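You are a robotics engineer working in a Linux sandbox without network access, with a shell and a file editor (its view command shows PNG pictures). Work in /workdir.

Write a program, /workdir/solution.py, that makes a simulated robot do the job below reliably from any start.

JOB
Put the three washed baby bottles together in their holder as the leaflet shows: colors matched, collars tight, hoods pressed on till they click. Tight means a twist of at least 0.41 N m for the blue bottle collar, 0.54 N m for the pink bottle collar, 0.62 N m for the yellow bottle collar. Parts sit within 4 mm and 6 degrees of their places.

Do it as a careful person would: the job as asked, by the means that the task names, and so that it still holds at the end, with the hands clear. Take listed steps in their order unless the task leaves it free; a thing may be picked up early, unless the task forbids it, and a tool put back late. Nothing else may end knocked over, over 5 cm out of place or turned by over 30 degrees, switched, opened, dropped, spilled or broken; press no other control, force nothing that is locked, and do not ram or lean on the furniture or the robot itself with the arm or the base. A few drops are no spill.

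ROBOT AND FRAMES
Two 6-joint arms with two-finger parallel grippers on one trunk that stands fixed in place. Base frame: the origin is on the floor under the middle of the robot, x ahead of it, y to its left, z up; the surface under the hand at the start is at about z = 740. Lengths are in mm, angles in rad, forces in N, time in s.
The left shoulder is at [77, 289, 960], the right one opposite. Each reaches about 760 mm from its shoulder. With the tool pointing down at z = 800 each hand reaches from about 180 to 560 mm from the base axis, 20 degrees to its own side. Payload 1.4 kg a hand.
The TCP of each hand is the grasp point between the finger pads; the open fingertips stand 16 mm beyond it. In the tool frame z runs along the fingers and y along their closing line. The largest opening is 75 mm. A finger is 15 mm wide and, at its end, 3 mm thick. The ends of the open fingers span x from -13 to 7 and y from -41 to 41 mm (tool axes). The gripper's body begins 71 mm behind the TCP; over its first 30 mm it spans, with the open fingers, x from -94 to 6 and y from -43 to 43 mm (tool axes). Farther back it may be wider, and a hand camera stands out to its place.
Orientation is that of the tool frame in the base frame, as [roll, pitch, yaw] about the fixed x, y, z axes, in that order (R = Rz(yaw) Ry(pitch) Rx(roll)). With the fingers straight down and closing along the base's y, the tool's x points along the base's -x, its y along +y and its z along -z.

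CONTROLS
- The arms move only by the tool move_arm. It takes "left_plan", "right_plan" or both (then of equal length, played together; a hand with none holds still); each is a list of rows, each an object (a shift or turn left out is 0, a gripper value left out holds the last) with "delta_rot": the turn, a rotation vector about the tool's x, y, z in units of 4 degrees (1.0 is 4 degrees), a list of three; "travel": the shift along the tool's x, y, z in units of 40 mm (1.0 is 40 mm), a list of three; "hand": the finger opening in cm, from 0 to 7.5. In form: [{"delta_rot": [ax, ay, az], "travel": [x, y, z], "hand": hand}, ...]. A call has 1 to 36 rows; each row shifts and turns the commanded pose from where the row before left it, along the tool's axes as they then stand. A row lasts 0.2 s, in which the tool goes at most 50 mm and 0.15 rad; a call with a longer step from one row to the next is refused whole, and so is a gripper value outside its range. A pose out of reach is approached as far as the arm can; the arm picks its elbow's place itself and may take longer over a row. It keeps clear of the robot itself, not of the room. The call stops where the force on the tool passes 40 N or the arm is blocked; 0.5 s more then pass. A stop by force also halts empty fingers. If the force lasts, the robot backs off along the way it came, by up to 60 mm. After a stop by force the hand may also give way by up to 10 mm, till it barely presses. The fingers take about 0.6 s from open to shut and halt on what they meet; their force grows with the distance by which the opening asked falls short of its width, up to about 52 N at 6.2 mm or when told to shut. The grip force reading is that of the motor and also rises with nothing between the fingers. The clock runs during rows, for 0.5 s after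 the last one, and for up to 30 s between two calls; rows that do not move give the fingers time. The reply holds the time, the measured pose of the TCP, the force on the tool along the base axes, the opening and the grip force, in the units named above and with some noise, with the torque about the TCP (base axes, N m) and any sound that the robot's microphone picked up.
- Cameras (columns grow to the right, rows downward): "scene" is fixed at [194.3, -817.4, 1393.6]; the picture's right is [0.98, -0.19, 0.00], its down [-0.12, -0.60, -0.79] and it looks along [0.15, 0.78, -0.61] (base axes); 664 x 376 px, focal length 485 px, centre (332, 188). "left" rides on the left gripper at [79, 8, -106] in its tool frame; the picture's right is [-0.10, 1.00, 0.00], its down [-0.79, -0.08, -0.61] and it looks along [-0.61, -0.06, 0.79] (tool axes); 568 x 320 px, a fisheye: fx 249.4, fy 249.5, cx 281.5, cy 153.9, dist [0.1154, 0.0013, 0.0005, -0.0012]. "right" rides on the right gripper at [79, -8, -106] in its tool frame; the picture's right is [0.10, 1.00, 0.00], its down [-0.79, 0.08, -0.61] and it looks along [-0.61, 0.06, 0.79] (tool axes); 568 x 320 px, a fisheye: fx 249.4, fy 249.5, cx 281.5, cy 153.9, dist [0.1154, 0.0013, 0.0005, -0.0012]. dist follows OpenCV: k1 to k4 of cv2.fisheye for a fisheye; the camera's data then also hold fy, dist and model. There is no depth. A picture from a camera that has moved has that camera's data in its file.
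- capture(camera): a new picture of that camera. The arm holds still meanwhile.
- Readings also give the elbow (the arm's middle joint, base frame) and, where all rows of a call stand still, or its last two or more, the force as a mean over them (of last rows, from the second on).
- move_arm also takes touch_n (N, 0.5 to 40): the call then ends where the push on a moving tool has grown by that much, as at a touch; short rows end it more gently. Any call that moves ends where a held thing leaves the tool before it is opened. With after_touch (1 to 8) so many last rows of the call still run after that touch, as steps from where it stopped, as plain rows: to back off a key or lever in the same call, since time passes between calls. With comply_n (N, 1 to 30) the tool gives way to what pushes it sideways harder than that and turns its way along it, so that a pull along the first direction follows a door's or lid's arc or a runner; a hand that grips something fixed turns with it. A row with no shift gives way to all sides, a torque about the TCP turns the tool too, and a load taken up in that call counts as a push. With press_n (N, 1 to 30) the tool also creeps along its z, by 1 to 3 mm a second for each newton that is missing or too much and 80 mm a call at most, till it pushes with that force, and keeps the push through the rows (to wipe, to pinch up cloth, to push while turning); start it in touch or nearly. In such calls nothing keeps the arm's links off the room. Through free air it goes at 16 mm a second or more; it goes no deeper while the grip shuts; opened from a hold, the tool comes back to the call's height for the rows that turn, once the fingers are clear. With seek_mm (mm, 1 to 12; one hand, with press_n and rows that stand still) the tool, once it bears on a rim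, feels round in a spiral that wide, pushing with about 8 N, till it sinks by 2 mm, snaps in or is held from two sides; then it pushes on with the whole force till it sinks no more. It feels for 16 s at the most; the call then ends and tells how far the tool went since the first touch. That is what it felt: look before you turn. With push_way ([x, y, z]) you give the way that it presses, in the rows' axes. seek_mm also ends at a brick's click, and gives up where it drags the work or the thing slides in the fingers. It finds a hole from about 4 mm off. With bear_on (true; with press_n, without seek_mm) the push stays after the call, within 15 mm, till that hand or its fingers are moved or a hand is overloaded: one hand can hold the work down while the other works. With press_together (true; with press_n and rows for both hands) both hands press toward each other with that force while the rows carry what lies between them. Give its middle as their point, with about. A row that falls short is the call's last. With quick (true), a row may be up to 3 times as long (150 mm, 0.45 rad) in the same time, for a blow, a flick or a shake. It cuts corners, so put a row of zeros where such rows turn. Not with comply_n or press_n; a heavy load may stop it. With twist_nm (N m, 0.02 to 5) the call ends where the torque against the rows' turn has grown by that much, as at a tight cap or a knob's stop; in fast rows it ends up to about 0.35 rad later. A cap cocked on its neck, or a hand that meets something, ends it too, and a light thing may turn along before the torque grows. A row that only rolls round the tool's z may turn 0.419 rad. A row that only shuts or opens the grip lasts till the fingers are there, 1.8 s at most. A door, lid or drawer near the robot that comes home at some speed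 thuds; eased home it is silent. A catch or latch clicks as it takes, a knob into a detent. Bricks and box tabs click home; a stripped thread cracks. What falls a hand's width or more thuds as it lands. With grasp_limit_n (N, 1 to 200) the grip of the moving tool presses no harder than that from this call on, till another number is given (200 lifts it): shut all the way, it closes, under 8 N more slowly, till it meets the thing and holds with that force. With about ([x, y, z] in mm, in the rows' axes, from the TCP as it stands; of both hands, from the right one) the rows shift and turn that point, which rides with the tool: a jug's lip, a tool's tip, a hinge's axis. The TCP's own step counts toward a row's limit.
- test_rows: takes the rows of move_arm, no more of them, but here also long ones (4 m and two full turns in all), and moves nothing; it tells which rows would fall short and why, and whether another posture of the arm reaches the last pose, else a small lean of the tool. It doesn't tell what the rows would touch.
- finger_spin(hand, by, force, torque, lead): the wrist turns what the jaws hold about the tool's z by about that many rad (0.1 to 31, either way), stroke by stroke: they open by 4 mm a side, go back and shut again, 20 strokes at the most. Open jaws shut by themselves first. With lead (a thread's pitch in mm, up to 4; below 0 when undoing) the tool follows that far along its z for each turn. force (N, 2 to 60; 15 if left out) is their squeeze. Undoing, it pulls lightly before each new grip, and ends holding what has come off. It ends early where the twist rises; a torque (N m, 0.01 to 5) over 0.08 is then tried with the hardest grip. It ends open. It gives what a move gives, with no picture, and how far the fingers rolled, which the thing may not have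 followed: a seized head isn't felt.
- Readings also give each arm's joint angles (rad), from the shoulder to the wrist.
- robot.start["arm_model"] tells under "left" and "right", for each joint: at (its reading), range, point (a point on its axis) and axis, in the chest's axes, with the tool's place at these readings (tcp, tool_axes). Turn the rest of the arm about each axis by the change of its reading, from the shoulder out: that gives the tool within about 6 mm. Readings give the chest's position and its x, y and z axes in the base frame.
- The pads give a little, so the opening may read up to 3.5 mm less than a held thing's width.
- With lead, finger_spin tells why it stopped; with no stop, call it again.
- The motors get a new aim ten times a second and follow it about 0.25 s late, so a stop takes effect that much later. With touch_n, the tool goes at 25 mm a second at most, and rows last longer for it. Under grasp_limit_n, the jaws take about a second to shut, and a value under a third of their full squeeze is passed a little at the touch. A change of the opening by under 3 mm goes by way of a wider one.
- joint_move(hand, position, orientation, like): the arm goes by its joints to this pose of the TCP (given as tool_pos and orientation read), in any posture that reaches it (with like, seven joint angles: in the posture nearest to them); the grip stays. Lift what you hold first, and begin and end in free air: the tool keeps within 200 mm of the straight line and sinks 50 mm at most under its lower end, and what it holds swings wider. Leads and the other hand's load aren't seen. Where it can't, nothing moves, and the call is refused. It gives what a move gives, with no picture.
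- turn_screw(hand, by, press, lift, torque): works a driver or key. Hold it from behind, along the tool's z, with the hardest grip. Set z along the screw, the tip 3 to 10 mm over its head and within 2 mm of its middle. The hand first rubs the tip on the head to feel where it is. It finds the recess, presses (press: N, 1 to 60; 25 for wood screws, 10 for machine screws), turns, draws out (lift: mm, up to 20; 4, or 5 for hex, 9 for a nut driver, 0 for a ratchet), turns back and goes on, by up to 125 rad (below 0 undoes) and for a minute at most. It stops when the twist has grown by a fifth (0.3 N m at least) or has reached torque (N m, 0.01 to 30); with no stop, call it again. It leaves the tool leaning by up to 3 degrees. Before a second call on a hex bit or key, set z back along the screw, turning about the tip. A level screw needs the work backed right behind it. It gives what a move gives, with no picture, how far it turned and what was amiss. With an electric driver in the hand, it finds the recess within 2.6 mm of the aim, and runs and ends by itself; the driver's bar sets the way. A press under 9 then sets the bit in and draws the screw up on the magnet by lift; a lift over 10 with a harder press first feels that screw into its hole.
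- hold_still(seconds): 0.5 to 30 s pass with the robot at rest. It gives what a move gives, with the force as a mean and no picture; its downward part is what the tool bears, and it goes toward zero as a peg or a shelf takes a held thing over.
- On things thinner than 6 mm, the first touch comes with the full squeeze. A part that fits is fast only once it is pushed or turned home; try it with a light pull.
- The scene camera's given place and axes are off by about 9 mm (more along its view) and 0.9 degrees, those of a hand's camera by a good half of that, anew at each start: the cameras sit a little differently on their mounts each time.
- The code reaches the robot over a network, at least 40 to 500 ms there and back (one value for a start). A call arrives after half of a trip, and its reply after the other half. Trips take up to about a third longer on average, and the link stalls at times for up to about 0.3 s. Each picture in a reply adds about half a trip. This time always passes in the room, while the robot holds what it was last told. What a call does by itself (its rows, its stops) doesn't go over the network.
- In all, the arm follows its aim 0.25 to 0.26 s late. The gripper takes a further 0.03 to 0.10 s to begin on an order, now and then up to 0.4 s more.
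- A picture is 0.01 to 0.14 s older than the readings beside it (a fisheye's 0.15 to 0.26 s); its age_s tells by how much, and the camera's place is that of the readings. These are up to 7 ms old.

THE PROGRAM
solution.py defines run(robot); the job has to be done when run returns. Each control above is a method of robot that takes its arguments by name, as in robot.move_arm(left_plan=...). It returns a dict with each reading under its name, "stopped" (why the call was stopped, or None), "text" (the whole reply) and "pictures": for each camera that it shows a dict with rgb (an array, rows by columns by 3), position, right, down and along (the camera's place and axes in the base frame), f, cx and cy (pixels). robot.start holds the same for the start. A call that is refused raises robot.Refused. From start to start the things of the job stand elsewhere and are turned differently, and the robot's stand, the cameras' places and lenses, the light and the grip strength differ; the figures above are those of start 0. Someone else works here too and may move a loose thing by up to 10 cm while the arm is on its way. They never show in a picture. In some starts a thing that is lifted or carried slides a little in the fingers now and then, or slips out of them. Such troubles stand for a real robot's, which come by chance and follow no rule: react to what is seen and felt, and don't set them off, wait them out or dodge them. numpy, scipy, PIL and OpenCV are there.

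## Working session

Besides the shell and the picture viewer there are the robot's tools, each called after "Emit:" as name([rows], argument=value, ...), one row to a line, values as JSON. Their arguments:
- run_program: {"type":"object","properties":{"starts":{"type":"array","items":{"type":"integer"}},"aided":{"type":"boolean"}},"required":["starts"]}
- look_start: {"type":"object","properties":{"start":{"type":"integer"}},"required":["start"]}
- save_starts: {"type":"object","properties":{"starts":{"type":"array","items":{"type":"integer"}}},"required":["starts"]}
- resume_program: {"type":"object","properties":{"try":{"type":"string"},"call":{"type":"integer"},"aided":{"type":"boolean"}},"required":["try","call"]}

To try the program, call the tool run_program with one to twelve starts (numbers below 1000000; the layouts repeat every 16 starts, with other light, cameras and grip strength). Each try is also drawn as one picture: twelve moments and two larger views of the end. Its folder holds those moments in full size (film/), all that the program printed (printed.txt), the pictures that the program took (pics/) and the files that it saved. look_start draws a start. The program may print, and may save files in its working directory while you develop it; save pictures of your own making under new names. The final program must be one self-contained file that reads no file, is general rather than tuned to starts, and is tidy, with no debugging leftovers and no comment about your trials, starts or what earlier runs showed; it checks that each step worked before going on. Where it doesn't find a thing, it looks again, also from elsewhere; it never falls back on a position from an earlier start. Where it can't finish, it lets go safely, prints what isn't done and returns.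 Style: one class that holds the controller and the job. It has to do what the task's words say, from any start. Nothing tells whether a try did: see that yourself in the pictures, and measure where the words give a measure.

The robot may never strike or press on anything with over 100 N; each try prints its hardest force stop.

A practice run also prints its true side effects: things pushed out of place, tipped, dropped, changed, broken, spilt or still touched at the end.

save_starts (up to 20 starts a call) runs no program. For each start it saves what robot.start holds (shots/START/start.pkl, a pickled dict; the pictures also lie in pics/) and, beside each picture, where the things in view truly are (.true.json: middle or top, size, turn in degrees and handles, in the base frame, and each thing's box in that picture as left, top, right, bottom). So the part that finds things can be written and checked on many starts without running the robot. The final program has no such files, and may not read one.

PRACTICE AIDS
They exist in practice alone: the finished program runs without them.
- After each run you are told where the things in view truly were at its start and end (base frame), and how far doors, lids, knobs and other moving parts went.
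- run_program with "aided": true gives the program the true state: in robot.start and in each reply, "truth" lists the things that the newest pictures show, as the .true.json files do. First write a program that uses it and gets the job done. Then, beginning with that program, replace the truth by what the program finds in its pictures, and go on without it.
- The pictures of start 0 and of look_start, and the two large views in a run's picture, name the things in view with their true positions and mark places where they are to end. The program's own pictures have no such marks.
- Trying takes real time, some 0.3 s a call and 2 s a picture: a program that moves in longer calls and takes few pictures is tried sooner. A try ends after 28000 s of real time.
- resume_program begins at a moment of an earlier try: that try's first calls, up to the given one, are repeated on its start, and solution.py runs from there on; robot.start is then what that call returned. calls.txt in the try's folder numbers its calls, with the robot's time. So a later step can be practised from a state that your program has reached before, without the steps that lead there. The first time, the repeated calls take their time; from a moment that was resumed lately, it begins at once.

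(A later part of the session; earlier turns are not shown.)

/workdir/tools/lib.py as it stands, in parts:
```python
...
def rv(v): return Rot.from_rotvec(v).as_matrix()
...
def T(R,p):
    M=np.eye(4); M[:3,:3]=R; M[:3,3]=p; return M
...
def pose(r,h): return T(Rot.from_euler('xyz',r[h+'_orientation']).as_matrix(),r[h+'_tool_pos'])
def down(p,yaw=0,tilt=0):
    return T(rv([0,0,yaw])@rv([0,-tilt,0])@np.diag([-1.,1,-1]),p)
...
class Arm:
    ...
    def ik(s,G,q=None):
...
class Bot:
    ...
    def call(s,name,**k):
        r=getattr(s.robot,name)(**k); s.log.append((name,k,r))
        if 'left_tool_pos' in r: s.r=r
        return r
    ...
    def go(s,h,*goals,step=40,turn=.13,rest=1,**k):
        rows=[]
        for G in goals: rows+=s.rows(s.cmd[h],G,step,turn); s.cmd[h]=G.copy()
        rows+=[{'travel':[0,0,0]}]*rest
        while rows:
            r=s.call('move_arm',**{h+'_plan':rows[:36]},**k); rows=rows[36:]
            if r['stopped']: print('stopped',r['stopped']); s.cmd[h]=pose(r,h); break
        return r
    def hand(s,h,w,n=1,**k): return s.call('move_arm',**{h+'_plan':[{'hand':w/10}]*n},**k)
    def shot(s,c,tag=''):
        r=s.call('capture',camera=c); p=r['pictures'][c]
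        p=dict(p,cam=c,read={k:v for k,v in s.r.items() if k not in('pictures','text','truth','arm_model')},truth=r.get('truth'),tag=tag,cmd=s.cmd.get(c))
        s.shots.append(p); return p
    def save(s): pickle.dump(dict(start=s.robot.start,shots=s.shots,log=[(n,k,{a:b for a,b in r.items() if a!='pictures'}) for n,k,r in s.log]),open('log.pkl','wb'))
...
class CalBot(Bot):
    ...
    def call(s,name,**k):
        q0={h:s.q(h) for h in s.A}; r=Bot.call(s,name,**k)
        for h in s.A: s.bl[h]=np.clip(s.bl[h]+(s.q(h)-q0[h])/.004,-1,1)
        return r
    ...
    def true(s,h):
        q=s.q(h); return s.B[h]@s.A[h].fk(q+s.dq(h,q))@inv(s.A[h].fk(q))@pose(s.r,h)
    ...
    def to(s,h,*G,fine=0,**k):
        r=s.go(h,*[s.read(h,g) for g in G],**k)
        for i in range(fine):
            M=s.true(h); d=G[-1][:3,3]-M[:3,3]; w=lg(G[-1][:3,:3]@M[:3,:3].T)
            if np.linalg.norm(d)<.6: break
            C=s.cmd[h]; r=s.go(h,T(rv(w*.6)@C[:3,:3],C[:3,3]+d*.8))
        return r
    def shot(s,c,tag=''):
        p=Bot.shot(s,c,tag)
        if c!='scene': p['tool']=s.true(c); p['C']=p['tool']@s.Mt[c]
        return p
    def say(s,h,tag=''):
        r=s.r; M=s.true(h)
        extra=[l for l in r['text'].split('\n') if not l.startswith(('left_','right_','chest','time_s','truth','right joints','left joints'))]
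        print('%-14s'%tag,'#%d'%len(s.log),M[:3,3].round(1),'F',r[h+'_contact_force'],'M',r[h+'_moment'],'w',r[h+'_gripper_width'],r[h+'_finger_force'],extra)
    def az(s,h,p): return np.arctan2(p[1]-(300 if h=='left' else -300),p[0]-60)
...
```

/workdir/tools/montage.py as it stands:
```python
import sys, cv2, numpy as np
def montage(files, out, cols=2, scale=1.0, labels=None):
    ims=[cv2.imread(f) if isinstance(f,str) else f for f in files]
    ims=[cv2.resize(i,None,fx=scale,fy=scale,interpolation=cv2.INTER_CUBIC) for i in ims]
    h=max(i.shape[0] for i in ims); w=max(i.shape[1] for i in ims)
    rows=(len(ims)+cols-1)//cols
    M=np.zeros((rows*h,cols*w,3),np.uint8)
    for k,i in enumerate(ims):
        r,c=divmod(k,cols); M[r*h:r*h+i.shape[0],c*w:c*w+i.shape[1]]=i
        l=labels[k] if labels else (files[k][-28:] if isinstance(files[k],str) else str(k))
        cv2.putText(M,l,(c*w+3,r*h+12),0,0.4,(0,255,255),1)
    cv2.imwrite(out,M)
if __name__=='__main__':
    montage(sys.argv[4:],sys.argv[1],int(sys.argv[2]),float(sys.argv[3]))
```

View /workdir/view/a.png

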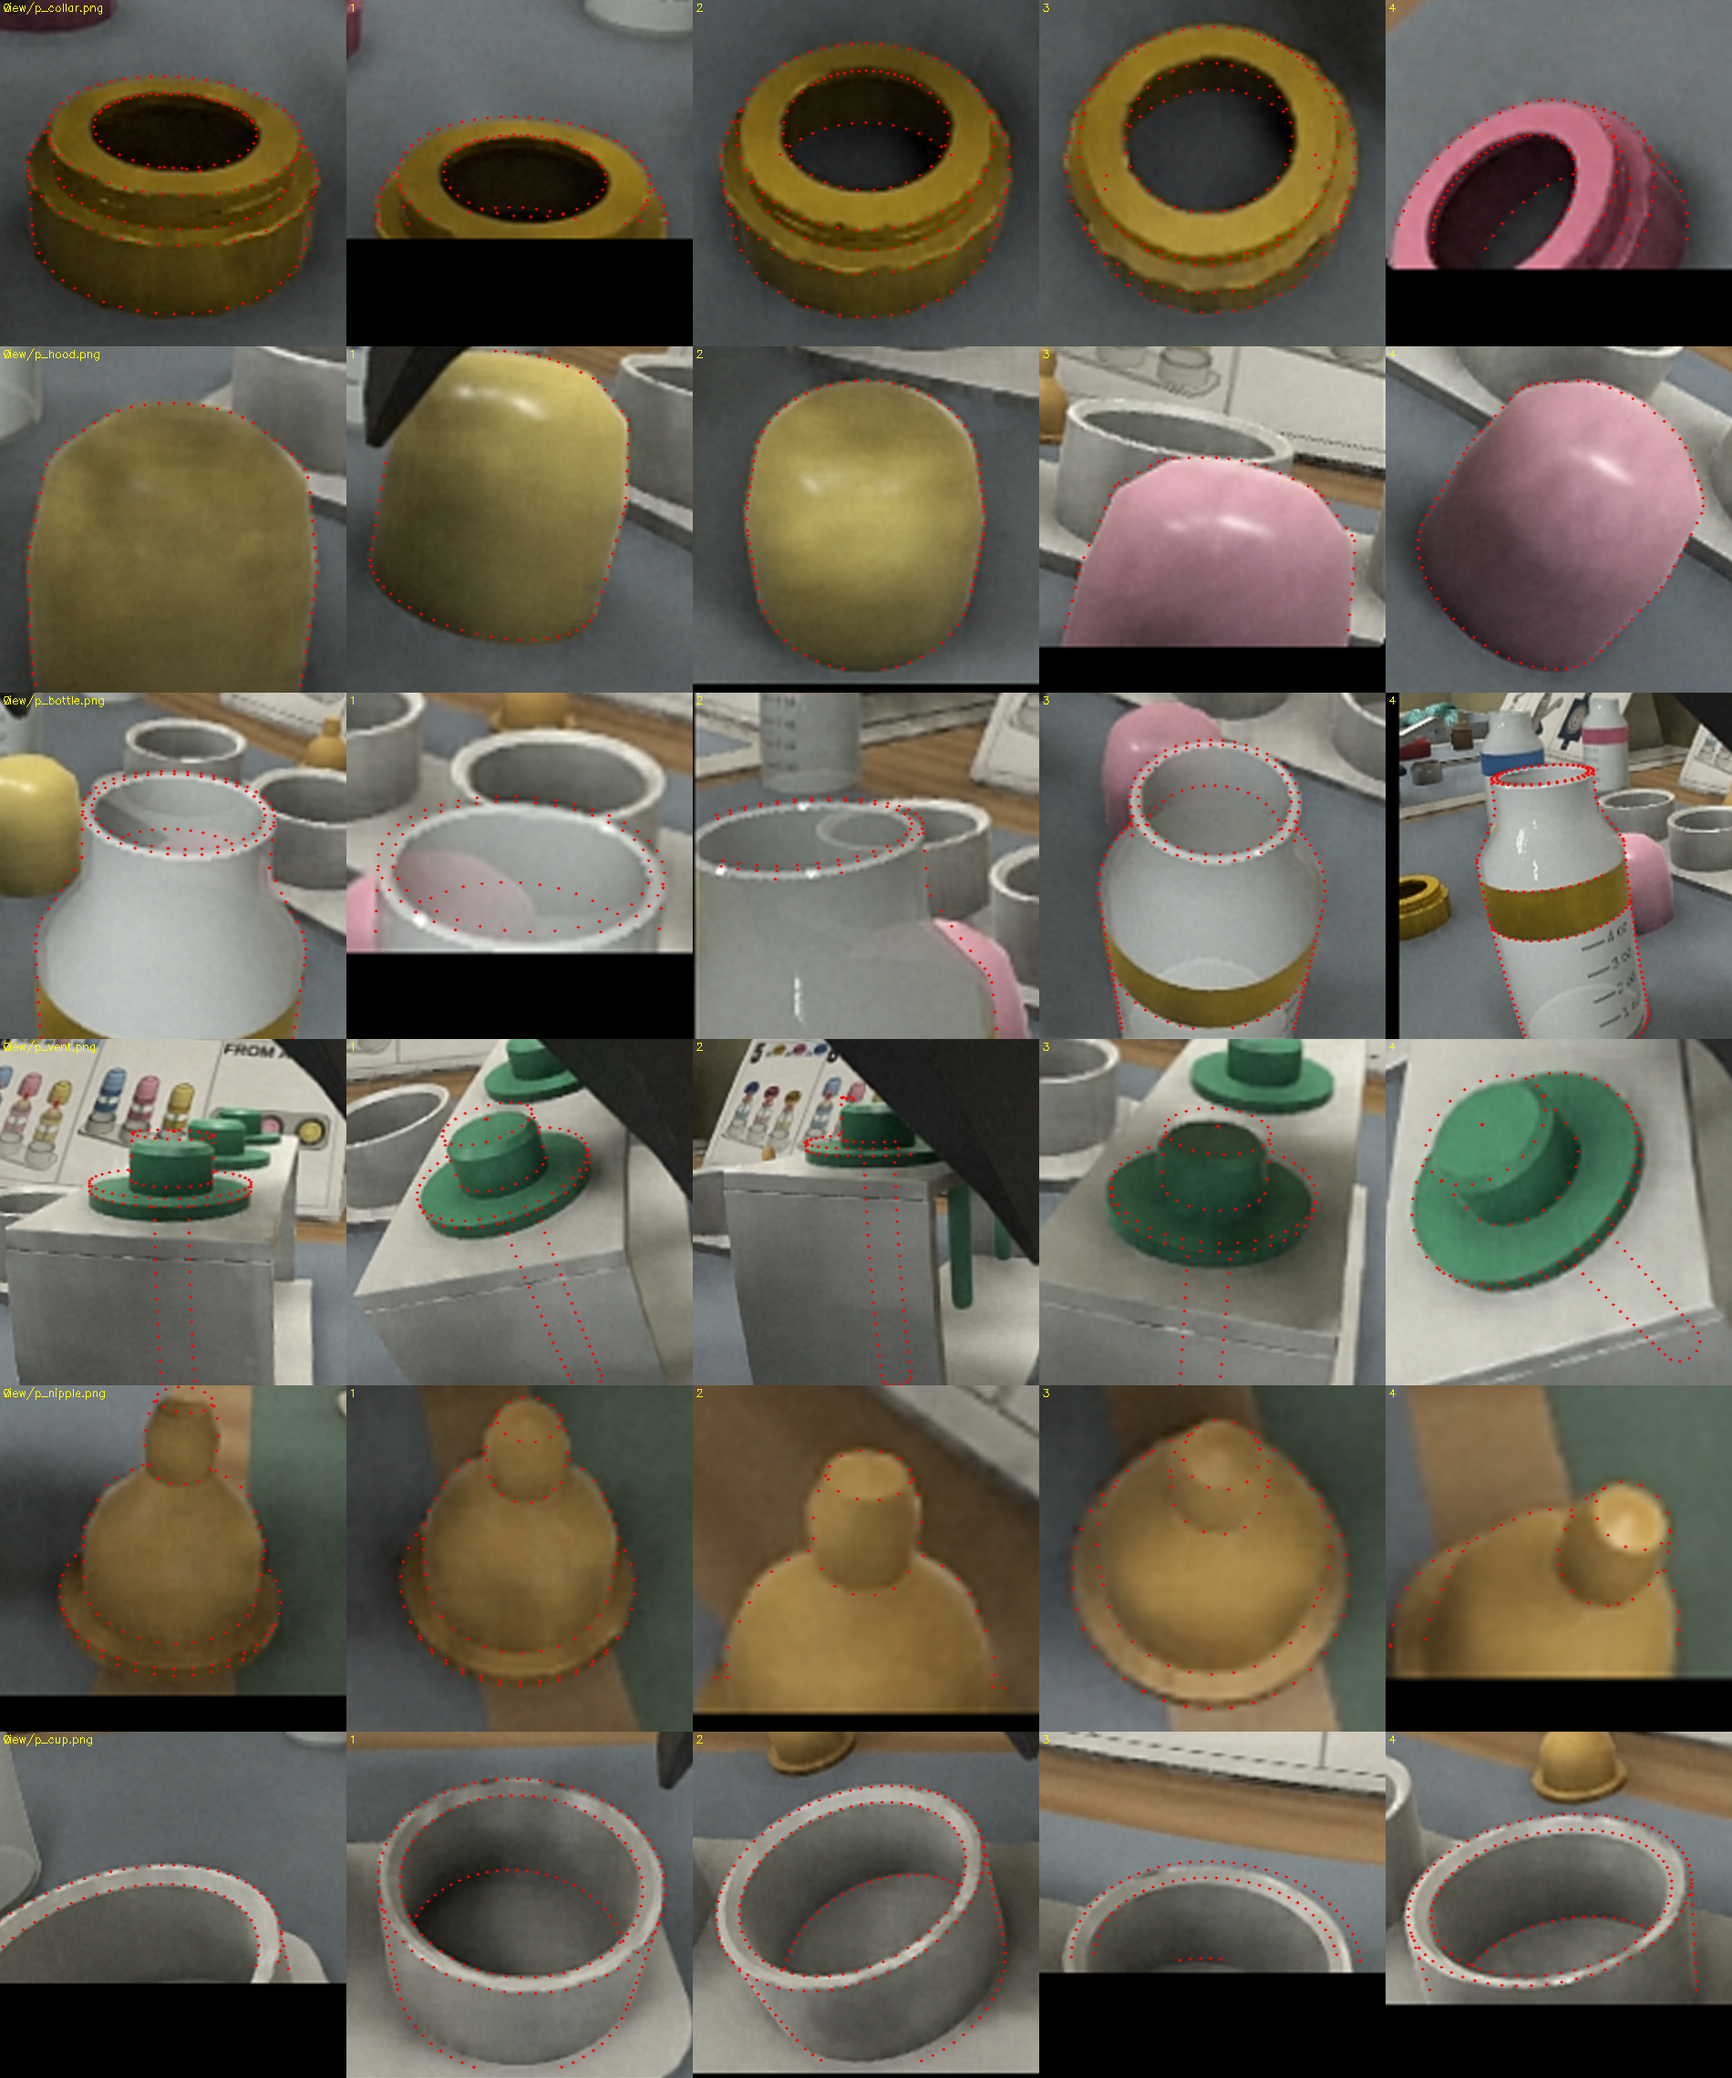

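```bash
cd /workdir; cat >> tools/lib.py <<'E'
def tr(b,*keys,cam='scene'):
    p=b.shot(cam)
    for t in p['truth'] or []:
        if any(k in t['name'] for k in keys): print('      true:',t['name'],t['centre'],'yaw',t['yaw'],'tilt',t['tilt'],t['foot_top_z'],{k:v for k,v in t.items() if k not in('name','centre','yaw','tilt','foot_top_z','box','size')})
def up(G,d): G=G.copy(); G[2,3]+=d; return G
def spin(G,c,a):
    R=rv([0,0,a]); c=np.array([c[0],c[1],0.]); return T(R,c-R@c)@G
E
cat > solution.py <<'E'
import sys; sys.path.insert(0,'/workdir/tools')
from lib import *
def run(robot):
    b=CalBot(robot,0); h='right'
    try:
        b.to(h,down([400,-60,960],0.0,0.0))
        b.to('left',down([330,130,960],-1.3,0.9),rest=3); b.shot('left','grip')
        b.to(h,down([400,-100,940],1.3,0.3),rest=3); b.shot('left','grip')
        b.to(h,down([380,-100,940],-.8,0.3),rest=3); b.shot('left','grip')
        b.go('left',down([280,420,1000],0.4))
        p=[342,-176]; c=[502.5,-183]; t=.5
        G=down([*p,805],b.az(h,p),t); b.to(h,up(G,110),up(G,60),fine=2); b.say(h,'above'); b.shot(h)
        b.to(h,G,step=20,fine=3); b.say(h,'at'); b.shot(h)
        b.hand(h,0); b.say(h,'shut'); b.shot(h)
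        b.to(h,up(G,70),step=20); b.say(h,'lift'); b.shot(h,'held'); tr(b,'yellow baby')
        G=down([*c,805],b.az(h,c),t); b.to(h,up(G,70),up(G,50),fine=3); b.say(h,'hover'); b.shot(h,'held'); tr(b,'yellow baby')
        for z in (38,30,22,14,8,4,0,-4,-8):
            C=b.cmd[h]; b.go(h,up(C,z-(50 if z==38 else z0)),step=5); z0=z; b.say(h,'down %d'%z)
        tr(b,'yellow baby','holder'); b.shot(h)
        b.go(h,up(b.cmd[h],8),step=4); b.say(h,'ease')
        for k in range(3):
            b.go(h,spin(b.cmd[h],c,-.1),turn=.03); b.say(h,'twist')
        tr(b,'yellow baby','holder')
        b.go(h,spin(b.cmd[h],c,.3),turn=.03); b.say(h,'back')
        for k in range(3):
            b.go(h,up(b.cmd[h],4),step=4); b.say(h,'pull')
        tr(b,'yellow baby','holder')
        b.go(h,up(b.cmd[h],-16),step=4); b.say(h,'push')
        b.hand(h,65); b.say(h,'open'); b.go(h,up(b.cmd[h],90)); tr(b,'yellow baby','holder'); b.shot(h)
    finally: b.save()
E
```

```text
(no output)
```

Emit:
run_program(starts=[0], aided=true)

```text
start 0: the program crashed; ended at 0 s after 0 calls; force stops 0; side effects: none; picture: runs/006_start0/film.png
truly, at the start (base frame, mm): bottle holder middle [501.0, -95.0, 758.0], turned -89.0 degrees; blue baby bottle middle [439.0, 88.0, 792.0], turned -38.0 degrees; bottle vent middle [370.0, -307.0, 789.0], turned -80.0 degrees; bottle nipple middle [220.0, 149.0, 758.0], turned 20.0 degrees; pink baby bottle middle [583.0, 171.0, 792.0], turned -73.0 degrees; bottle vent middle [427.0, -298.0, 789.0], turned -80.0 degrees; bottle nipple middle [597.0, -29.0, 758.0], turned 174.0 degrees; yellow baby bottle middle [342.0, -176.0, 792.0], turned 7.0 degrees; bottle vent middle [484.0, -288.0, 789.0], turned -80.0 degrees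; bottle nipple middle [363.0, -389.0, 758.0], turned 122.0 degrees; blue bottle collar middle [268.0, -185.0, 750.0], turned -93.0 degrees; blue bottle hood middle [257.0, -358.0, 764.0], turned -27.0 degrees; pink bottle collar middle [308.0, 111.0, 750.0], turned -109.0 degrees; pink bottle hood middle [414.0, -114.0, 764.0], turned 4.0 degrees; yellow bottle collar middle [317.0, -15.0, 750.0], turned -86.0 degrees; yellow bottle hood middle [398.0, -20.0, 764.0], turned -25.0 degrees
truly, at the end (base frame, mm): bottle holder middle [501.0, -95.0, 758.0], turned -89.0 degrees; blue baby bottle middle [439.0, 88.0, 792.0], turned -38.0 degrees; bottle vent middle [370.0, -307.0, 789.0], turned -80.0 degrees; bottle nipple middle [220.0, 149.0, 758.0], turned 20.0 degrees; pink baby bottle middle [583.0, 171.0, 792.0], turned -73.0 degrees; bottle vent middle [427.0, -298.0, 789.0], turned -80.0 degrees; bottle nipple middle [597.0, -29.0, 758.0], turned 174.0 degrees; yellow baby bottle middle [342.0, -176.0, 792.0], turned 7.0 degrees; bottle vent middle [484.0, -288.0, 789.0], turned -80.0 degrees; bottle nipple middle [363.0, -389.0, 758.0], turned 122.0 degrees; blue bottle collar middle [268.0, -185.0, 750.0], turned -93.0 degrees; blue bottle hood middle [257.0, -358.0, 764.0], turned -27.0 degrees; pink bottle collar middle [308.0, 111.0, 750.0], turned -109.0 degrees; pink bottle hood middle [414.0, -114.0, 764.0], turned 4.0 degrees; yellow bottle collar middle [317.0, -15.0, 750.0], turned -86.0 degrees; yellow bottle hood middle [398.0, -20.0, 764.0], turned -25.0 degrees
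Traceback (most recent call last):
  File "solution.py", line 6, in run
    b.to(h,down([400,-60,960],0.0,0.0))
    ~~~~^^^^^^^^^^^^^^^^^^^^^^^^^^^^^^^
  File "/workdir/tools/lib.py", line 107, in to
    r=s.go(h,*[s.read(h,g) for g in G],**k)
               ~~~~~~^^^^^
  File "/workdir/tools/lib.py", line 104, in read
    if q is None: raise RuntimeError('out of reach %s'%G)
                  ^^^^^^^^^^^^^^^^^^^^^^^^^^^^^^^^^^^^^^^
RuntimeError: out of reach [[ -1.   0.   0. 400.]
 [  0.   1.   0. -60.]
 [  0.   0.  -1. 960.]
 [  0.   0.   0.   1.]]
```

```bash
cd /workdir; sed -i 's/down(\[400,-60,960\],0.0,0.0)/down([380,-90,950],0.0,0.3)/; s/down(\[330,130,960\],-1.3,0.9)/down([350,110,960],-1.3,0.9)/; s/down(\[400,-100,940\],1.3,0.3)/down([380,-100,940],1.3,0.3)/' solution.py; python3 - <<'E'
import sys; sys.path.insert(0,'/workdir/tools')
from lib import *
st=pickle.load(open('shots/0/start.pkl','rb'))
for h,G in [('right',down([380,-90,950],0,.3)),('left',down([350,110,960],-1.3,.9)),('right',down([380,-100,940],1.3,.3)),('right',down([380,-100,940],-.8,.3)),('right',down([502,-183,875],.26,.5))]: print(Arm(st,h).ik(G))
E
```

```text
[0.59 0.33 1.54 1.02 1.74 0.57]
[ 0.33 -0.11  2.18  0.45  0.87 -0.73]
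[ 0.55  0.33  1.59  1.01  1.37 -0.73]
[0.58 0.39 1.5  1.2  1.87 1.37]
[ 0.26  0.49  1.67  0.48  1.57 -0.  ]
```

Emit:
run_program(starts=[0], aided=true)

```text
start 0: the program ran to its end; ended at 66 s after 53 calls; force stops 0; side effects: none; picture: runs/007_start0/film.png
truly, at the start (base frame, mm): bottle holder middle [501.0, -95.0, 758.0], turned -89.0 degrees; blue baby bottle middle [439.0, 88.0, 792.0], turned -38.0 degrees; bottle vent middle [370.0, -307.0, 789.0], turned -80.0 degrees; bottle nipple middle [220.0, 149.0, 758.0], turned 20.0 degrees; pink baby bottle middle [583.0, 171.0, 792.0], turned -73.0 degrees; bottle vent middle [427.0, -298.0, 789.0], turned -80.0 degrees; bottle nipple middle [597.0, -29.0, 758.0], turned 174.0 degrees; yellow baby bottle middle [342.0, -176.0, 792.0], turned 7.0 degrees; bottle vent middle [484.0, -288.0, 789.0], turned -80.0 degrees; bottle nipple middle [363.0, -389.0, 758.0], turned 122.0 degrees; blue bottle collar middle [268.0, -185.0, 750.0], turned -93.0 degrees; blue bottle hood middle [257.0, -358.0, 764.0], turned -27.0 degrees; pink bottle collar middle [308.0, 111.0, 750.0], turned -109.0 degrees; pink bottle hood middle [414.0, -114.0, 764.0], turned 4.0 degrees; yellow bottle collar middle [317.0, -15.0, 750.0], turned -86.0 degrees; yellow bottle hood middle [398.0, -20.0, 764.0], turned -25.0 degrees
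truly, at the end (base frame, mm): bottle holder middle [501.0, -95.0, 758.0], turned -89.0 degrees; blue baby bottle middle [439.0, 88.0, 792.0], turned -38.0 degrees; bottle vent middle [370.0, -307.0, 789.0], turned -80.0 degrees; bottle nipple middle [220.0, 149.0, 758.0], turned 20.0 degrees; pink baby bottle middle [583.0, 171.0, 792.0], turned -73.0 degrees; bottle vent middle [427.0, -298.0, 789.0], turned -80.0 degrees; bottle nipple middle [597.0, -29.0, 758.0], turned 174.0 degrees; yellow baby bottle middle [504.0, -183.0, 798.0], turned -3.0 degrees; bottle vent middle [484.0, -288.0, 789.0], turned -80.0 degrees; bottle nipple middle [363.0, -389.0, 758.0], turned 122.0 degrees; blue bottle collar middle [268.0, -185.0, 750.0], turned -93.0 degrees; blue bottle hood middle [257.0, -358.0, 764.0], turned -27.0 degrees; pink bottle collar middle [308.0, 111.0, 750.0], turned -109.0 degrees; pink bottle hood middle [414.0, -114.0, 764.0], turned 4.0 degrees; yellow bottle collar middle [317.0, -15.0, 750.0], turned -86.0 degrees; yellow bottle hood middle [398.0, -20.0, 764.0], turned -25.0 degrees
 F [0.2, 1.3, 0.9] M [-0.02, 0.03, 0.02] w 50.7 52.2 []
down 30        #30 [ 501.4 -183.   836. ] F [0.0, 0.1, 2.3] M [0.02, 0.05, 0.05] w 50.7 52.2 []
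down 22        #31 [ 502.7 -183.1  828. ] F [-0.2, -1.5, 1.2] M [0.01, 0.11, 0.01] w 50.7 52.3 []
down 14        #32 [ 502.9 -182.3  820.1] F [-0.7, 0.2, 1.4] M [0.02, 0.07, 0.05] w 50.7 52.3 []
down 8         #33 [ 502.9 -182.8  813.6] F [-0.4, 0.2, 0.3] M [-0.01, 0.05, 0.02] w 50.7 51.5 []
down 4         #34 [ 503.3 -183.   811.3] F [0.1, -0.4, 3.6] M [-0.03, 0.16, 0.01] w 50.7 51.8 []
down 0         #35 [ 503.3 -182.9  810.9] F [-0.4, 0.7, 6.2] M [-0.05, 0.25, 0.02] w 50.7 52.0 []
down -4        #36 [ 503.5 -182.8  810.6] F [-2.5, -1.0, 6.6] M [-0.07, 0.32, 0.03] w 50.7 51.4 []
down -8        #37 [ 503.7 -182.8  810.3] F [-2.4, -0.6, 9.1] M [-0.11, 0.39, 0.03] w 50.7 52.0 []
      true: bottle holder [501.0, -95.0, 758.0] yaw -89.0 tilt 0 [740.0, 776.0] {}
      true: yellow baby bottle [503.0, -182.0, 798.0] yaw -2.0 tilt 0 [746.0, 851.0] {}
ease           #40 [ 503.8 -182.7  810.8] F [-4.7, -0.6, 5.0] M [-0.06, 0.14, 0.02] w 50.7 51.6 []
twist          #41 [ 504.3 -184.2  810.7] F [1.4, 0.7, 5.3] M [-0.09, 0.33, 0.14] w 50.7 51.7 []
twist          #42 [ 504.1 -184.5  810.7] F [-2.8, -1.1, 5.3] M [0.02, 0.22, 0.15] w 50.7 51.7 []
twist          #43 [ 503.7 -184.8  810.8] F [-2.0, -0.7, 6.8] M [0.0, 0.32, 0.1] w 50.7 52.4 []
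      true: bottle holder [501.0, -95.0, 758.0] yaw -89.0 tilt 0 [740.0, 776.0] {}
      true: yellow baby bottle [503.0, -183.0, 799.0] yaw -18.0 tilt 1 [746.0, 851.0] {}
back           #45 [ 504.2 -183.5  810.9] F [0.4, 1.7, 5.9] M [-0.09, 0.27, -0.18] w 50.7 52.2 []
pull           #46 [ 504.2 -183.7  811.1] F [1.5, 1.3, 4.6] M [-0.03, 0.22, -0.11] w 50.7 52.5 []
pull           #47 [ 504.3 -183.8  811.6] F [-0.9, 0.9, 1.4] M [0.01, 0.02, -0.13] w 50.7 52.3 []
pull           #48 [ 504.4 -184.   812. ] F [0.1, 1.1, 0.8] M [0.01, -0.05, -0.1] w 50.7 51.6 []
      true: bottle holder [501.0, -95.0, 758.0] yaw -89.0 tilt 0 [740.0, 776.0] {}
      true: yellow baby bottle [504.0, -183.0, 798.0] yaw -3.0 tilt 0 [746.0, 851.0] {}
push           #50 [ 504.6 -183.9  810.6] F [-0.5, 0.3, 7.7] M [-0.11, 0.35, -0.11] w 50.7 51.9 []
open           #51 [ 504.6 -183.7  811.5] F [0.1, 0.4, 0.3] M [0.04, 0.06, -0.03] w 64.9 0.1 []
      true: bottle holder [501.0, -95.0, 758.0] yaw -89.0 tilt 0 [740.0, 776.0] {}
      true: yellow baby bottle [504.0, -183.0, 798.0] yaw -3.0 tilt 0 [746.0, 851.0] {}
```

```bash
cd /workdir; head -14 runs/007_start0/printed.txt; cat > tools/shots.py <<'E'
import sys; sys.path.insert(0,'/workdir/tools')
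from lib import *
from montage import montage
D=pickle.load(open(sys.argv[1]+'/log.pkl','rb')); cols=int(sys.argv[2]); sc=float(sys.argv[3])
S=D['shots']; I=eval(sys.argv[4]) if len(sys.argv)>4 else range(len(S))
crop=eval(sys.argv[5]) if len(sys.argv)>5 else None
f=lambda p:(p['rgb'] if crop is None or p['cam']=='scene' else p['rgb'][crop[1]:crop[3],crop[0]:crop[2]])[...,::-1] if p['cam']=='scene' else (p['rgb'] if crop is None else p['rgb'][crop[1]:crop[3],crop[0]:crop[2]])[::-1,::-1,::-1]
montage([np.ascontiguousarray(f(S[i])) for i in I],'view/a.png',cols,sc,['%d %s'%(i,S[i]['tag']) for i in I])
print([(i,p['cam'][0]+':'+p['tag']) for i,p in enumerate(S)])
E
python3 tools/shots.py runs/007_start0 3 1.1 "[0,1,2,3,4,5,6,8,11]"
```

```text
above          #12 [ 341.7 -175.5  865.3] F [-1.2, 0.7, 2.6] M [-0.01, 0.05, -0.04] w 75.1 0.1 []
at             #17 [ 342.4 -175.5  805.1] F [-0.4, 0.4, 1.7] M [-0.03, 0.08, 0.0] w 75.1 0.0 []
shut           #19 [ 342.4 -175.7  805.2] F [-0.2, 0.8, 1.4] M [-0.06, 0.06, -0.01] w 50.7 51.8 []
lift           #21 [ 339.7 -176.3  869. ] F [1.8, 0.4, -3.8] M [0.0, 0.0, -0.01] w 50.7 52.0 []
      true: yellow baby bottle [339.0, -176.0, 856.0] yaw 7.0 tilt 1 [802.0, 909.0] {}
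hover          #26 [ 502.2 -182.6  855.1] F [0.2, 0.1, 2.0] M [0.01, 0.04, 0.01] w 50.7 51.6 []
      true: yellow baby bottle [502.0, -182.0, 842.0] yaw -2.0 tilt 0 [789.0, 895.0] {}
down 38        #29 [ 502.3 -182.7  843.6] F [0.2, 1.3, 0.9] M [-0.02, 0.03, 0.02] w 50.7 52.2 []
down 30        #30 [ 501.4 -183.   836. ] F [0.0, 0.1, 2.3] M [0.02, 0.05, 0.05] w 50.7 52.2 []
down 22        #31 [ 502.7 -183.1  828. ] F [-0.2, -1.5, 1.2] M [0.01, 0.11, 0.01] w 50.7 52.3 []
down 14        #32 [ 502.9 -182.3  820.1] F [-0.7, 0.2, 1.4] M [0.02, 0.07, 0.05] w 50.7 52.3 []
down 8         #33 [ 502.9 -182.8  813.6] F [-0.4, 0.2, 0.3] M [-0.01, 0.05, 0.02] w 50.7 51.5 []
down 4         #34 [ 503.3 -183.   811.3] F [0.1, -0.4, 3.6] M [-0.03, 0.16, 0.01] w 50.7 51.8 []
down 0         #35 [ 503.3 -182.9  810.9] F [-0.4, 0.7, 6.2] M [-0.05, 0.25, 0.02] w 50.7 52.0 []
[(0, 'l:grip'), (1, 'l:grip'), (2, 'l:grip'), (3, 'r:'), (4, 'r:'), (5, 'r:'), (6, 'r:held'), (7, 's:'), (8, 'r:held'), (9, 's:'), (10, 's:'), (11, 'r:'), (12, 's:'), (13, 's:'), (14, 's:'), (15, 'r:')]
```

View /workdir/view/a.png

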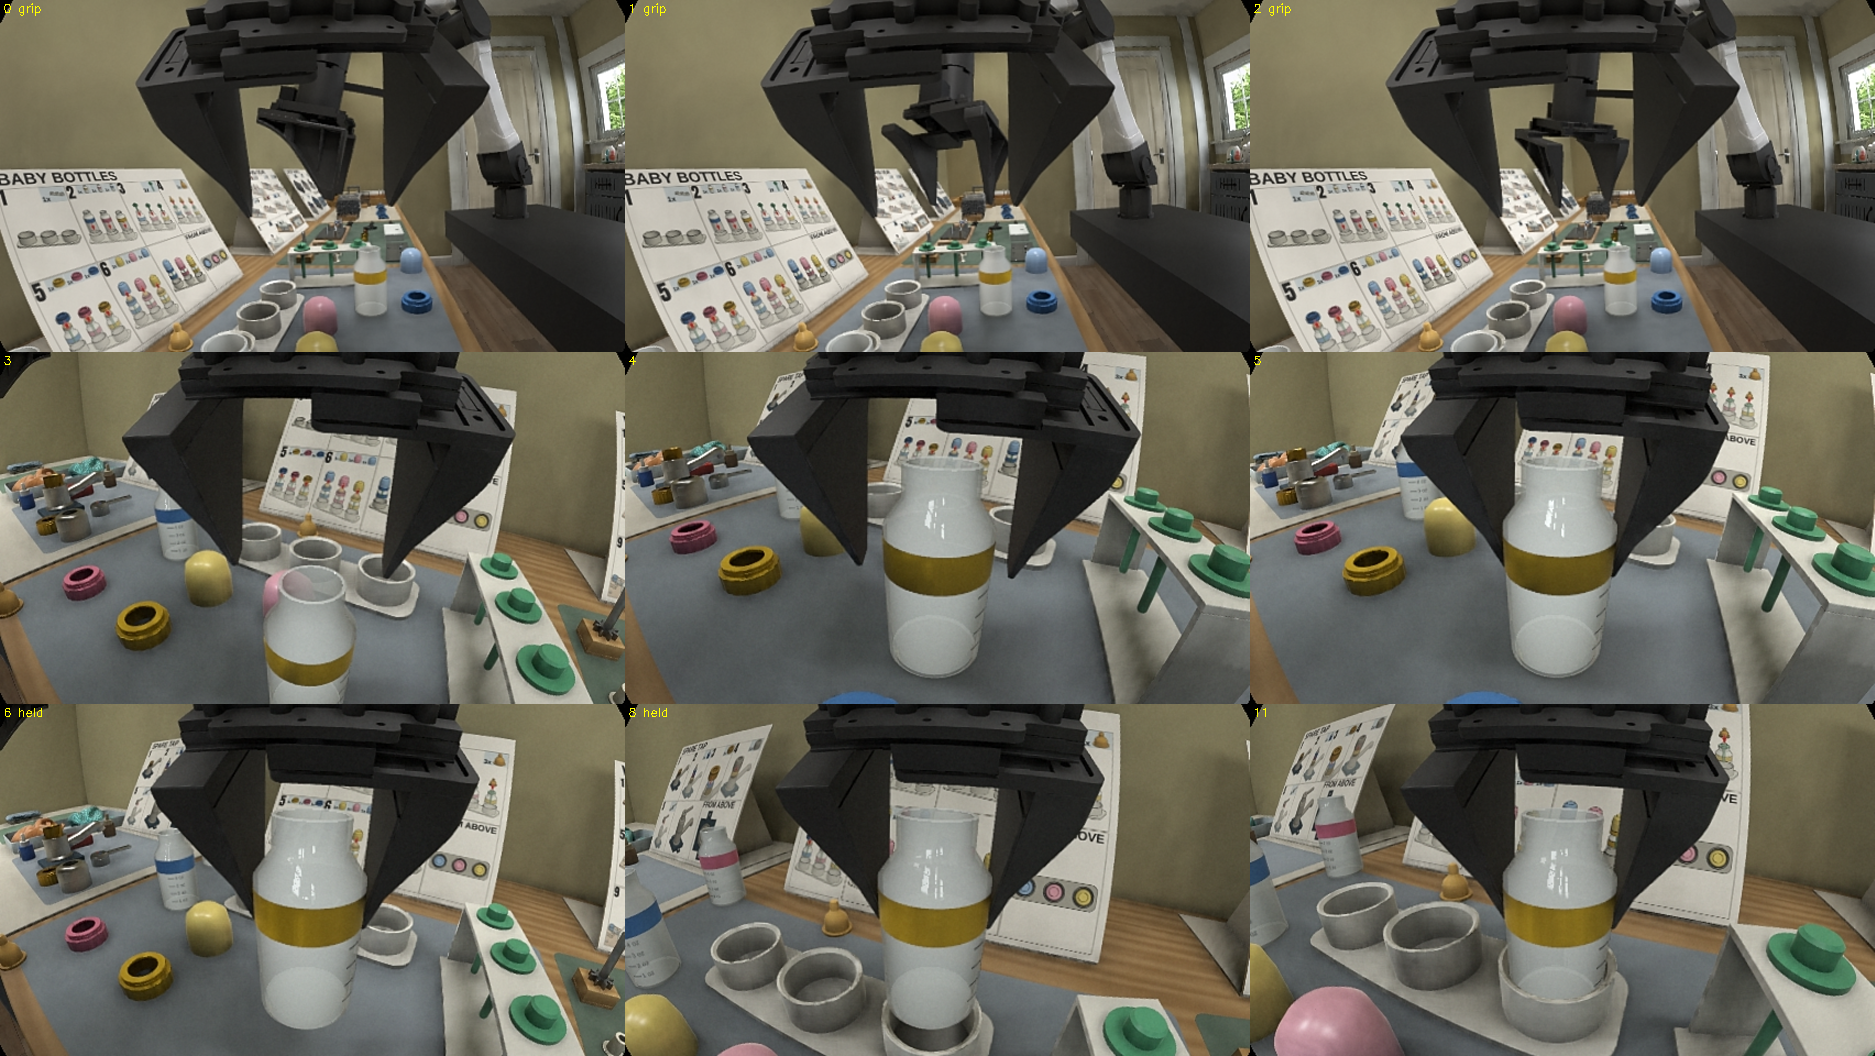

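```bash
cd /workdir
cat > solution.py <<'E'
import sys; sys.path.insert(0,'/workdir/tools')
from lib import *
def run(robot):
    b=CalBot(robot,0); h='right'; Z=[{'travel':[0,0,0]}]
    way=lambda:list(b.cmd[h][:3,:3].T@[0,0,-1])
    try:
        c=[503,-183]; t=.5
        G=down([*c,811],b.az(h,c),t); b.to(h,G,step=20,fine=3); b.hand(h,0); b.say(h,'shut')
        r=b.call('move_arm',right_plan=Z*8,press_n=25,push_way=way()); b.say(h,'press')
        r=b.call('move_arm',right_plan=Z*3); b.say(h,'after')
        b.cmd[h]=pose(b.r,h)
        r=b.go(h,spin(b.cmd[h],c,-.5),turn=.05,press_n=25,push_way=way()); b.say(h,'press turn');tr(b,'yellow baby','holder')
        r=b.go(h,spin(b.cmd[h],c,.5),turn=.05); b.say(h,'turn back');tr(b,'yellow baby','holder')
        b.hand(h,65); b.say(h,'open'); b.go(h,up(b.cmd[h],90)); b.say(h,'up'); print(b.cmd[h][:3,3],b.r['right_tool_pos'])
        def pick(p,z,w,name,yaw=0,lift=90):
            G=down([*p,z],b.az(h,p)+yaw,t); b.hand(h,w); b.to(h,up(b.true(h),930-b.true(h)[2,3]),up(G,930-z),up(G,30),fine=2); b.shot(h,name)
            b.to(h,G,step=10,fine=3); b.say(h,name); b.shot(h,name); b.hand(h,0); b.say(h,'shut'); b.shot(h,name)
            b.to(h,up(G,lift),step=15); b.say(h,'lift'); b.shot(h,'held '+name); tr(b,name)
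        def put(z,hover,w,name):
            G=down([*c,z],b.az(h,c),t); b.to(h,up(b.true(h),z+hover+20-b.true(h)[2,3]),up(G,hover+20),up(G,hover),fine=3); b.shot(h,'hover '+name); tr(b,name)
            b.to(h,up(G,8),step=10,fine=3); b.shot(h,'near '+name); tr(b,name)
            for k in range(4): b.go(h,up(b.cmd[h],-4),step=2); b.say(h,'down')
            b.shot(h,'down '+name); tr(b,name)
            if w: b.hand(h,w); b.say(h,'open'); b.go(h,up(b.cmd[h],50),step=15); b.shot(h,'left '+name); tr(b,name,'yellow baby')
        pick([370,-307],834,40,'vent'); put(834+39,75,35,'vent')
        pick([363,-389],762,50,'nipple',yaw=0); put(762+114,30,45,'nipple')
        pick([317,-15],760,70,'yellow bottle collar'); put(760+98,65,0,'yellow bottle collar')
    finally: b.save()
E
```

```text
(no output)
```

Emit:
resume_program(try="007_start0", call=51, aided=true)

```text
start 0: the program ran to its end; ended at 193 s after 120 calls; force stops 1, the hardest at 40 N; side effects: bb yellow collar is still touched; picture: runs/008_start0/film.png
truly, at the start (base frame, mm): bottle holder middle [501.0, -95.0, 758.0], turned -89.0 degrees; blue baby bottle middle [439.0, 88.0, 792.0], turned -38.0 degrees; bottle vent middle [370.0, -307.0, 789.0], turned -80.0 degrees; bottle nipple middle [220.0, 149.0, 758.0], turned 20.0 degrees; pink baby bottle middle [583.0, 171.0, 792.0], turned -73.0 degrees; bottle vent middle [427.0, -298.0, 789.0], turned -80.0 degrees; bottle nipple middle [597.0, -29.0, 758.0], turned 174.0 degrees; yellow baby bottle middle [342.0, -176.0, 792.0], turned 7.0 degrees; bottle vent middle [484.0, -288.0, 789.0], turned -80.0 degrees; bottle nipple middle [363.0, -389.0, 758.0], turned 122.0 degrees; blue bottle collar middle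 [268.0, -185.0, 750.0], turned -93.0 degrees; blue bottle hood middle [257.0, -358.0, 764.0], turned -27.0 degrees; pink bottle collar middle [308.0, 111.0, 750.0], turned -109.0 degrees; pink bottle hood middle [414.0, -114.0, 764.0], turned 4.0 degrees; yellow bottle collar middle [317.0, -15.0, 750.0], turned -86.0 degrees; yellow bottle hood middle [398.0, -20.0, 764.0], turned -25.0 degrees
truly, at the end (base frame, mm): bottle holder middle [503.0, -94.0, 758.0], turned -88.0 degrees; blue baby bottle middle [439.0, 88.0, 792.0], turned -38.0 degrees; bottle vent middle [326.0, -294.0, 789.0], turned -105.0 degrees; bottle nipple middle [220.0, 149.0, 758.0], turned 20.0 degrees; pink baby bottle middle [583.0, 171.0, 792.0], turned -73.0 degrees; bottle vent middle [383.0, -290.0, 789.0], turned -74.0 degrees; bottle nipple middle [597.0, -29.0, 758.0], turned 174.0 degrees; yellow baby bottle middle [507.0, -182.0, 799.0], turned -8.0 degrees; bottle vent middle [441.0, -287.0, 789.0], turned -97.0 degrees; bottle nipple middle [514.0, -178.0, 870.0], turned 152.0 degrees; blue bottle collar middle [268.0, -185.0, 750.0], turned -93.0 degrees; blue bottle hood middle [257.0, -358.0, 764.0], turned -27.0 degrees; pink bottle collar middle [308.0, 111.0, 750.0], turned -109.0 degrees; pink bottle hood middle [414.0, -114.0, 764.0], turned 4.0 degrees; yellow bottle collar middle [511.0, -180.0, 862.0], turned -119.0 degrees; yellow bottle hood middle [398.0, -20.0, 764.0], turned -25.0 degrees
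 w 26.2 51.8 ['stops so far: 1, the hardest at 40 N']
down           #80 [ 503.7 -183.1  881.1] F [2.7, 1.1, 0.3] M [-0.03, 0.04, -0.01] w 26.2 51.4 ['stops so far: 1, the hardest at 40 N']
down           #81 [ 504.1 -183.4  878.6] F [1.9, 1.3, 0.8] M [-0.03, 0.07, -0.05] w 26.2 51.4 ['stops so far: 1, the hardest at 40 N']
down           #82 [ 505.  -183.   877.3] F [2.6, 0.3, 1.1] M [-0.03, 0.06, -0.06] w 26.2 51.7 ['stops so far: 1, the hardest at 40 N']
      true: bottle nipple [220.0, 149.0, 758.0] yaw 20.0 tilt 0 [740.0, 777.0] {}
      true: bottle nipple [597.0, -29.0, 758.0] yaw 174.0 tilt 0 [740.0, 777.0] {}
      true: bottle nipple [513.0, -179.0, 877.0] yaw 154.0 tilt 3 [858.0, 897.0] {}
open           #85 [ 504.9 -183.   877.2] F [1.1, 1.0, 0.0] M [-0.02, 0.05, -0.01] w 45.2 0.1 ['stops so far: 1, the hardest at 40 N']
      true: bottle nipple [220.0, 149.0, 758.0] yaw 20.0 tilt 0 [740.0, 777.0] {}
      true: bottle nipple [597.0, -29.0, 758.0] yaw 174.0 tilt 0 [740.0, 777.0] {}
      true: yellow baby bottle [506.0, -183.0, 798.0] yaw -6.0 tilt 0 [746.0, 851.0] {}
      true: bottle nipple [514.0, -179.0, 869.0] yaw 154.0 tilt 0 [851.0, 888.0] {}
yellow bottle collar #97 [320.5 -12.6 755.6] F [-0.7, 0.4, 7.9] M [-0.26, 0.06, -0.11] w 70.0 0.1 ['stops so far: 1, the hardest at 40 N']
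shut           #99 [320.7 -12.5 755.7] F [-0.8, 0.2, 6.9] M [-0.14, 0.12, -0.06] w 47.9 51.8 ['stops so far: 1, the hardest at 40 N']
lift           #101 [323.7 -10.7 819.7] F [0.5, 1.2, -2.8] M [0.13, -0.03, 0.02] w 47.9 51.9 ['stops so far: 1, the hardest at 40 N']
      true: yellow bottle collar [320.0, -13.0, 813.0] yaw -86.0 tilt 1 [802.0, 823.0] {}
      true: yellow bottle collar [499.0, -184.0, 913.0] yaw -119.0 tilt 2 [902.0, 924.0] {}
      true: yellow bottle collar [509.0, -181.0, 863.0] yaw -119.0 tilt 2 [851.0, 874.0] {}
down           #116 [ 512.5 -181.2  867.1] F [0.8, 0.7, 5.2] M [0.03, 0.03, -0.08] w 47.9 52.1 ['stops so far: 1, the hardest at 40 N']
down           #117 [ 512.3 -181.2  866.6] F [0.3, 0.5, 7.7] M [0.06, 0.03, -0.06] w 47.9 51.6 ['stops so far: 1, the hardest at 40 N']
down           #118 [ 513.3 -180.8  866.4] F [1.9, 0.8, 9.0] M [0.02, 0.08, -0.07] w 47.9 51.7 ['stops so far: 1, the hardest at 40 N']
down           #119 [ 513.4 -180.5  866.2] F [1.3, 0.0, 11.9] M [0.0, 0.16, -0.08] w 47.9 52.0 ['stops so far: 1, the hardest at 40 N']
      true: yellow bottle collar [511.0, -180.0, 862.0] yaw -119.0 tilt 3 [851.0, 874.0] {}
```

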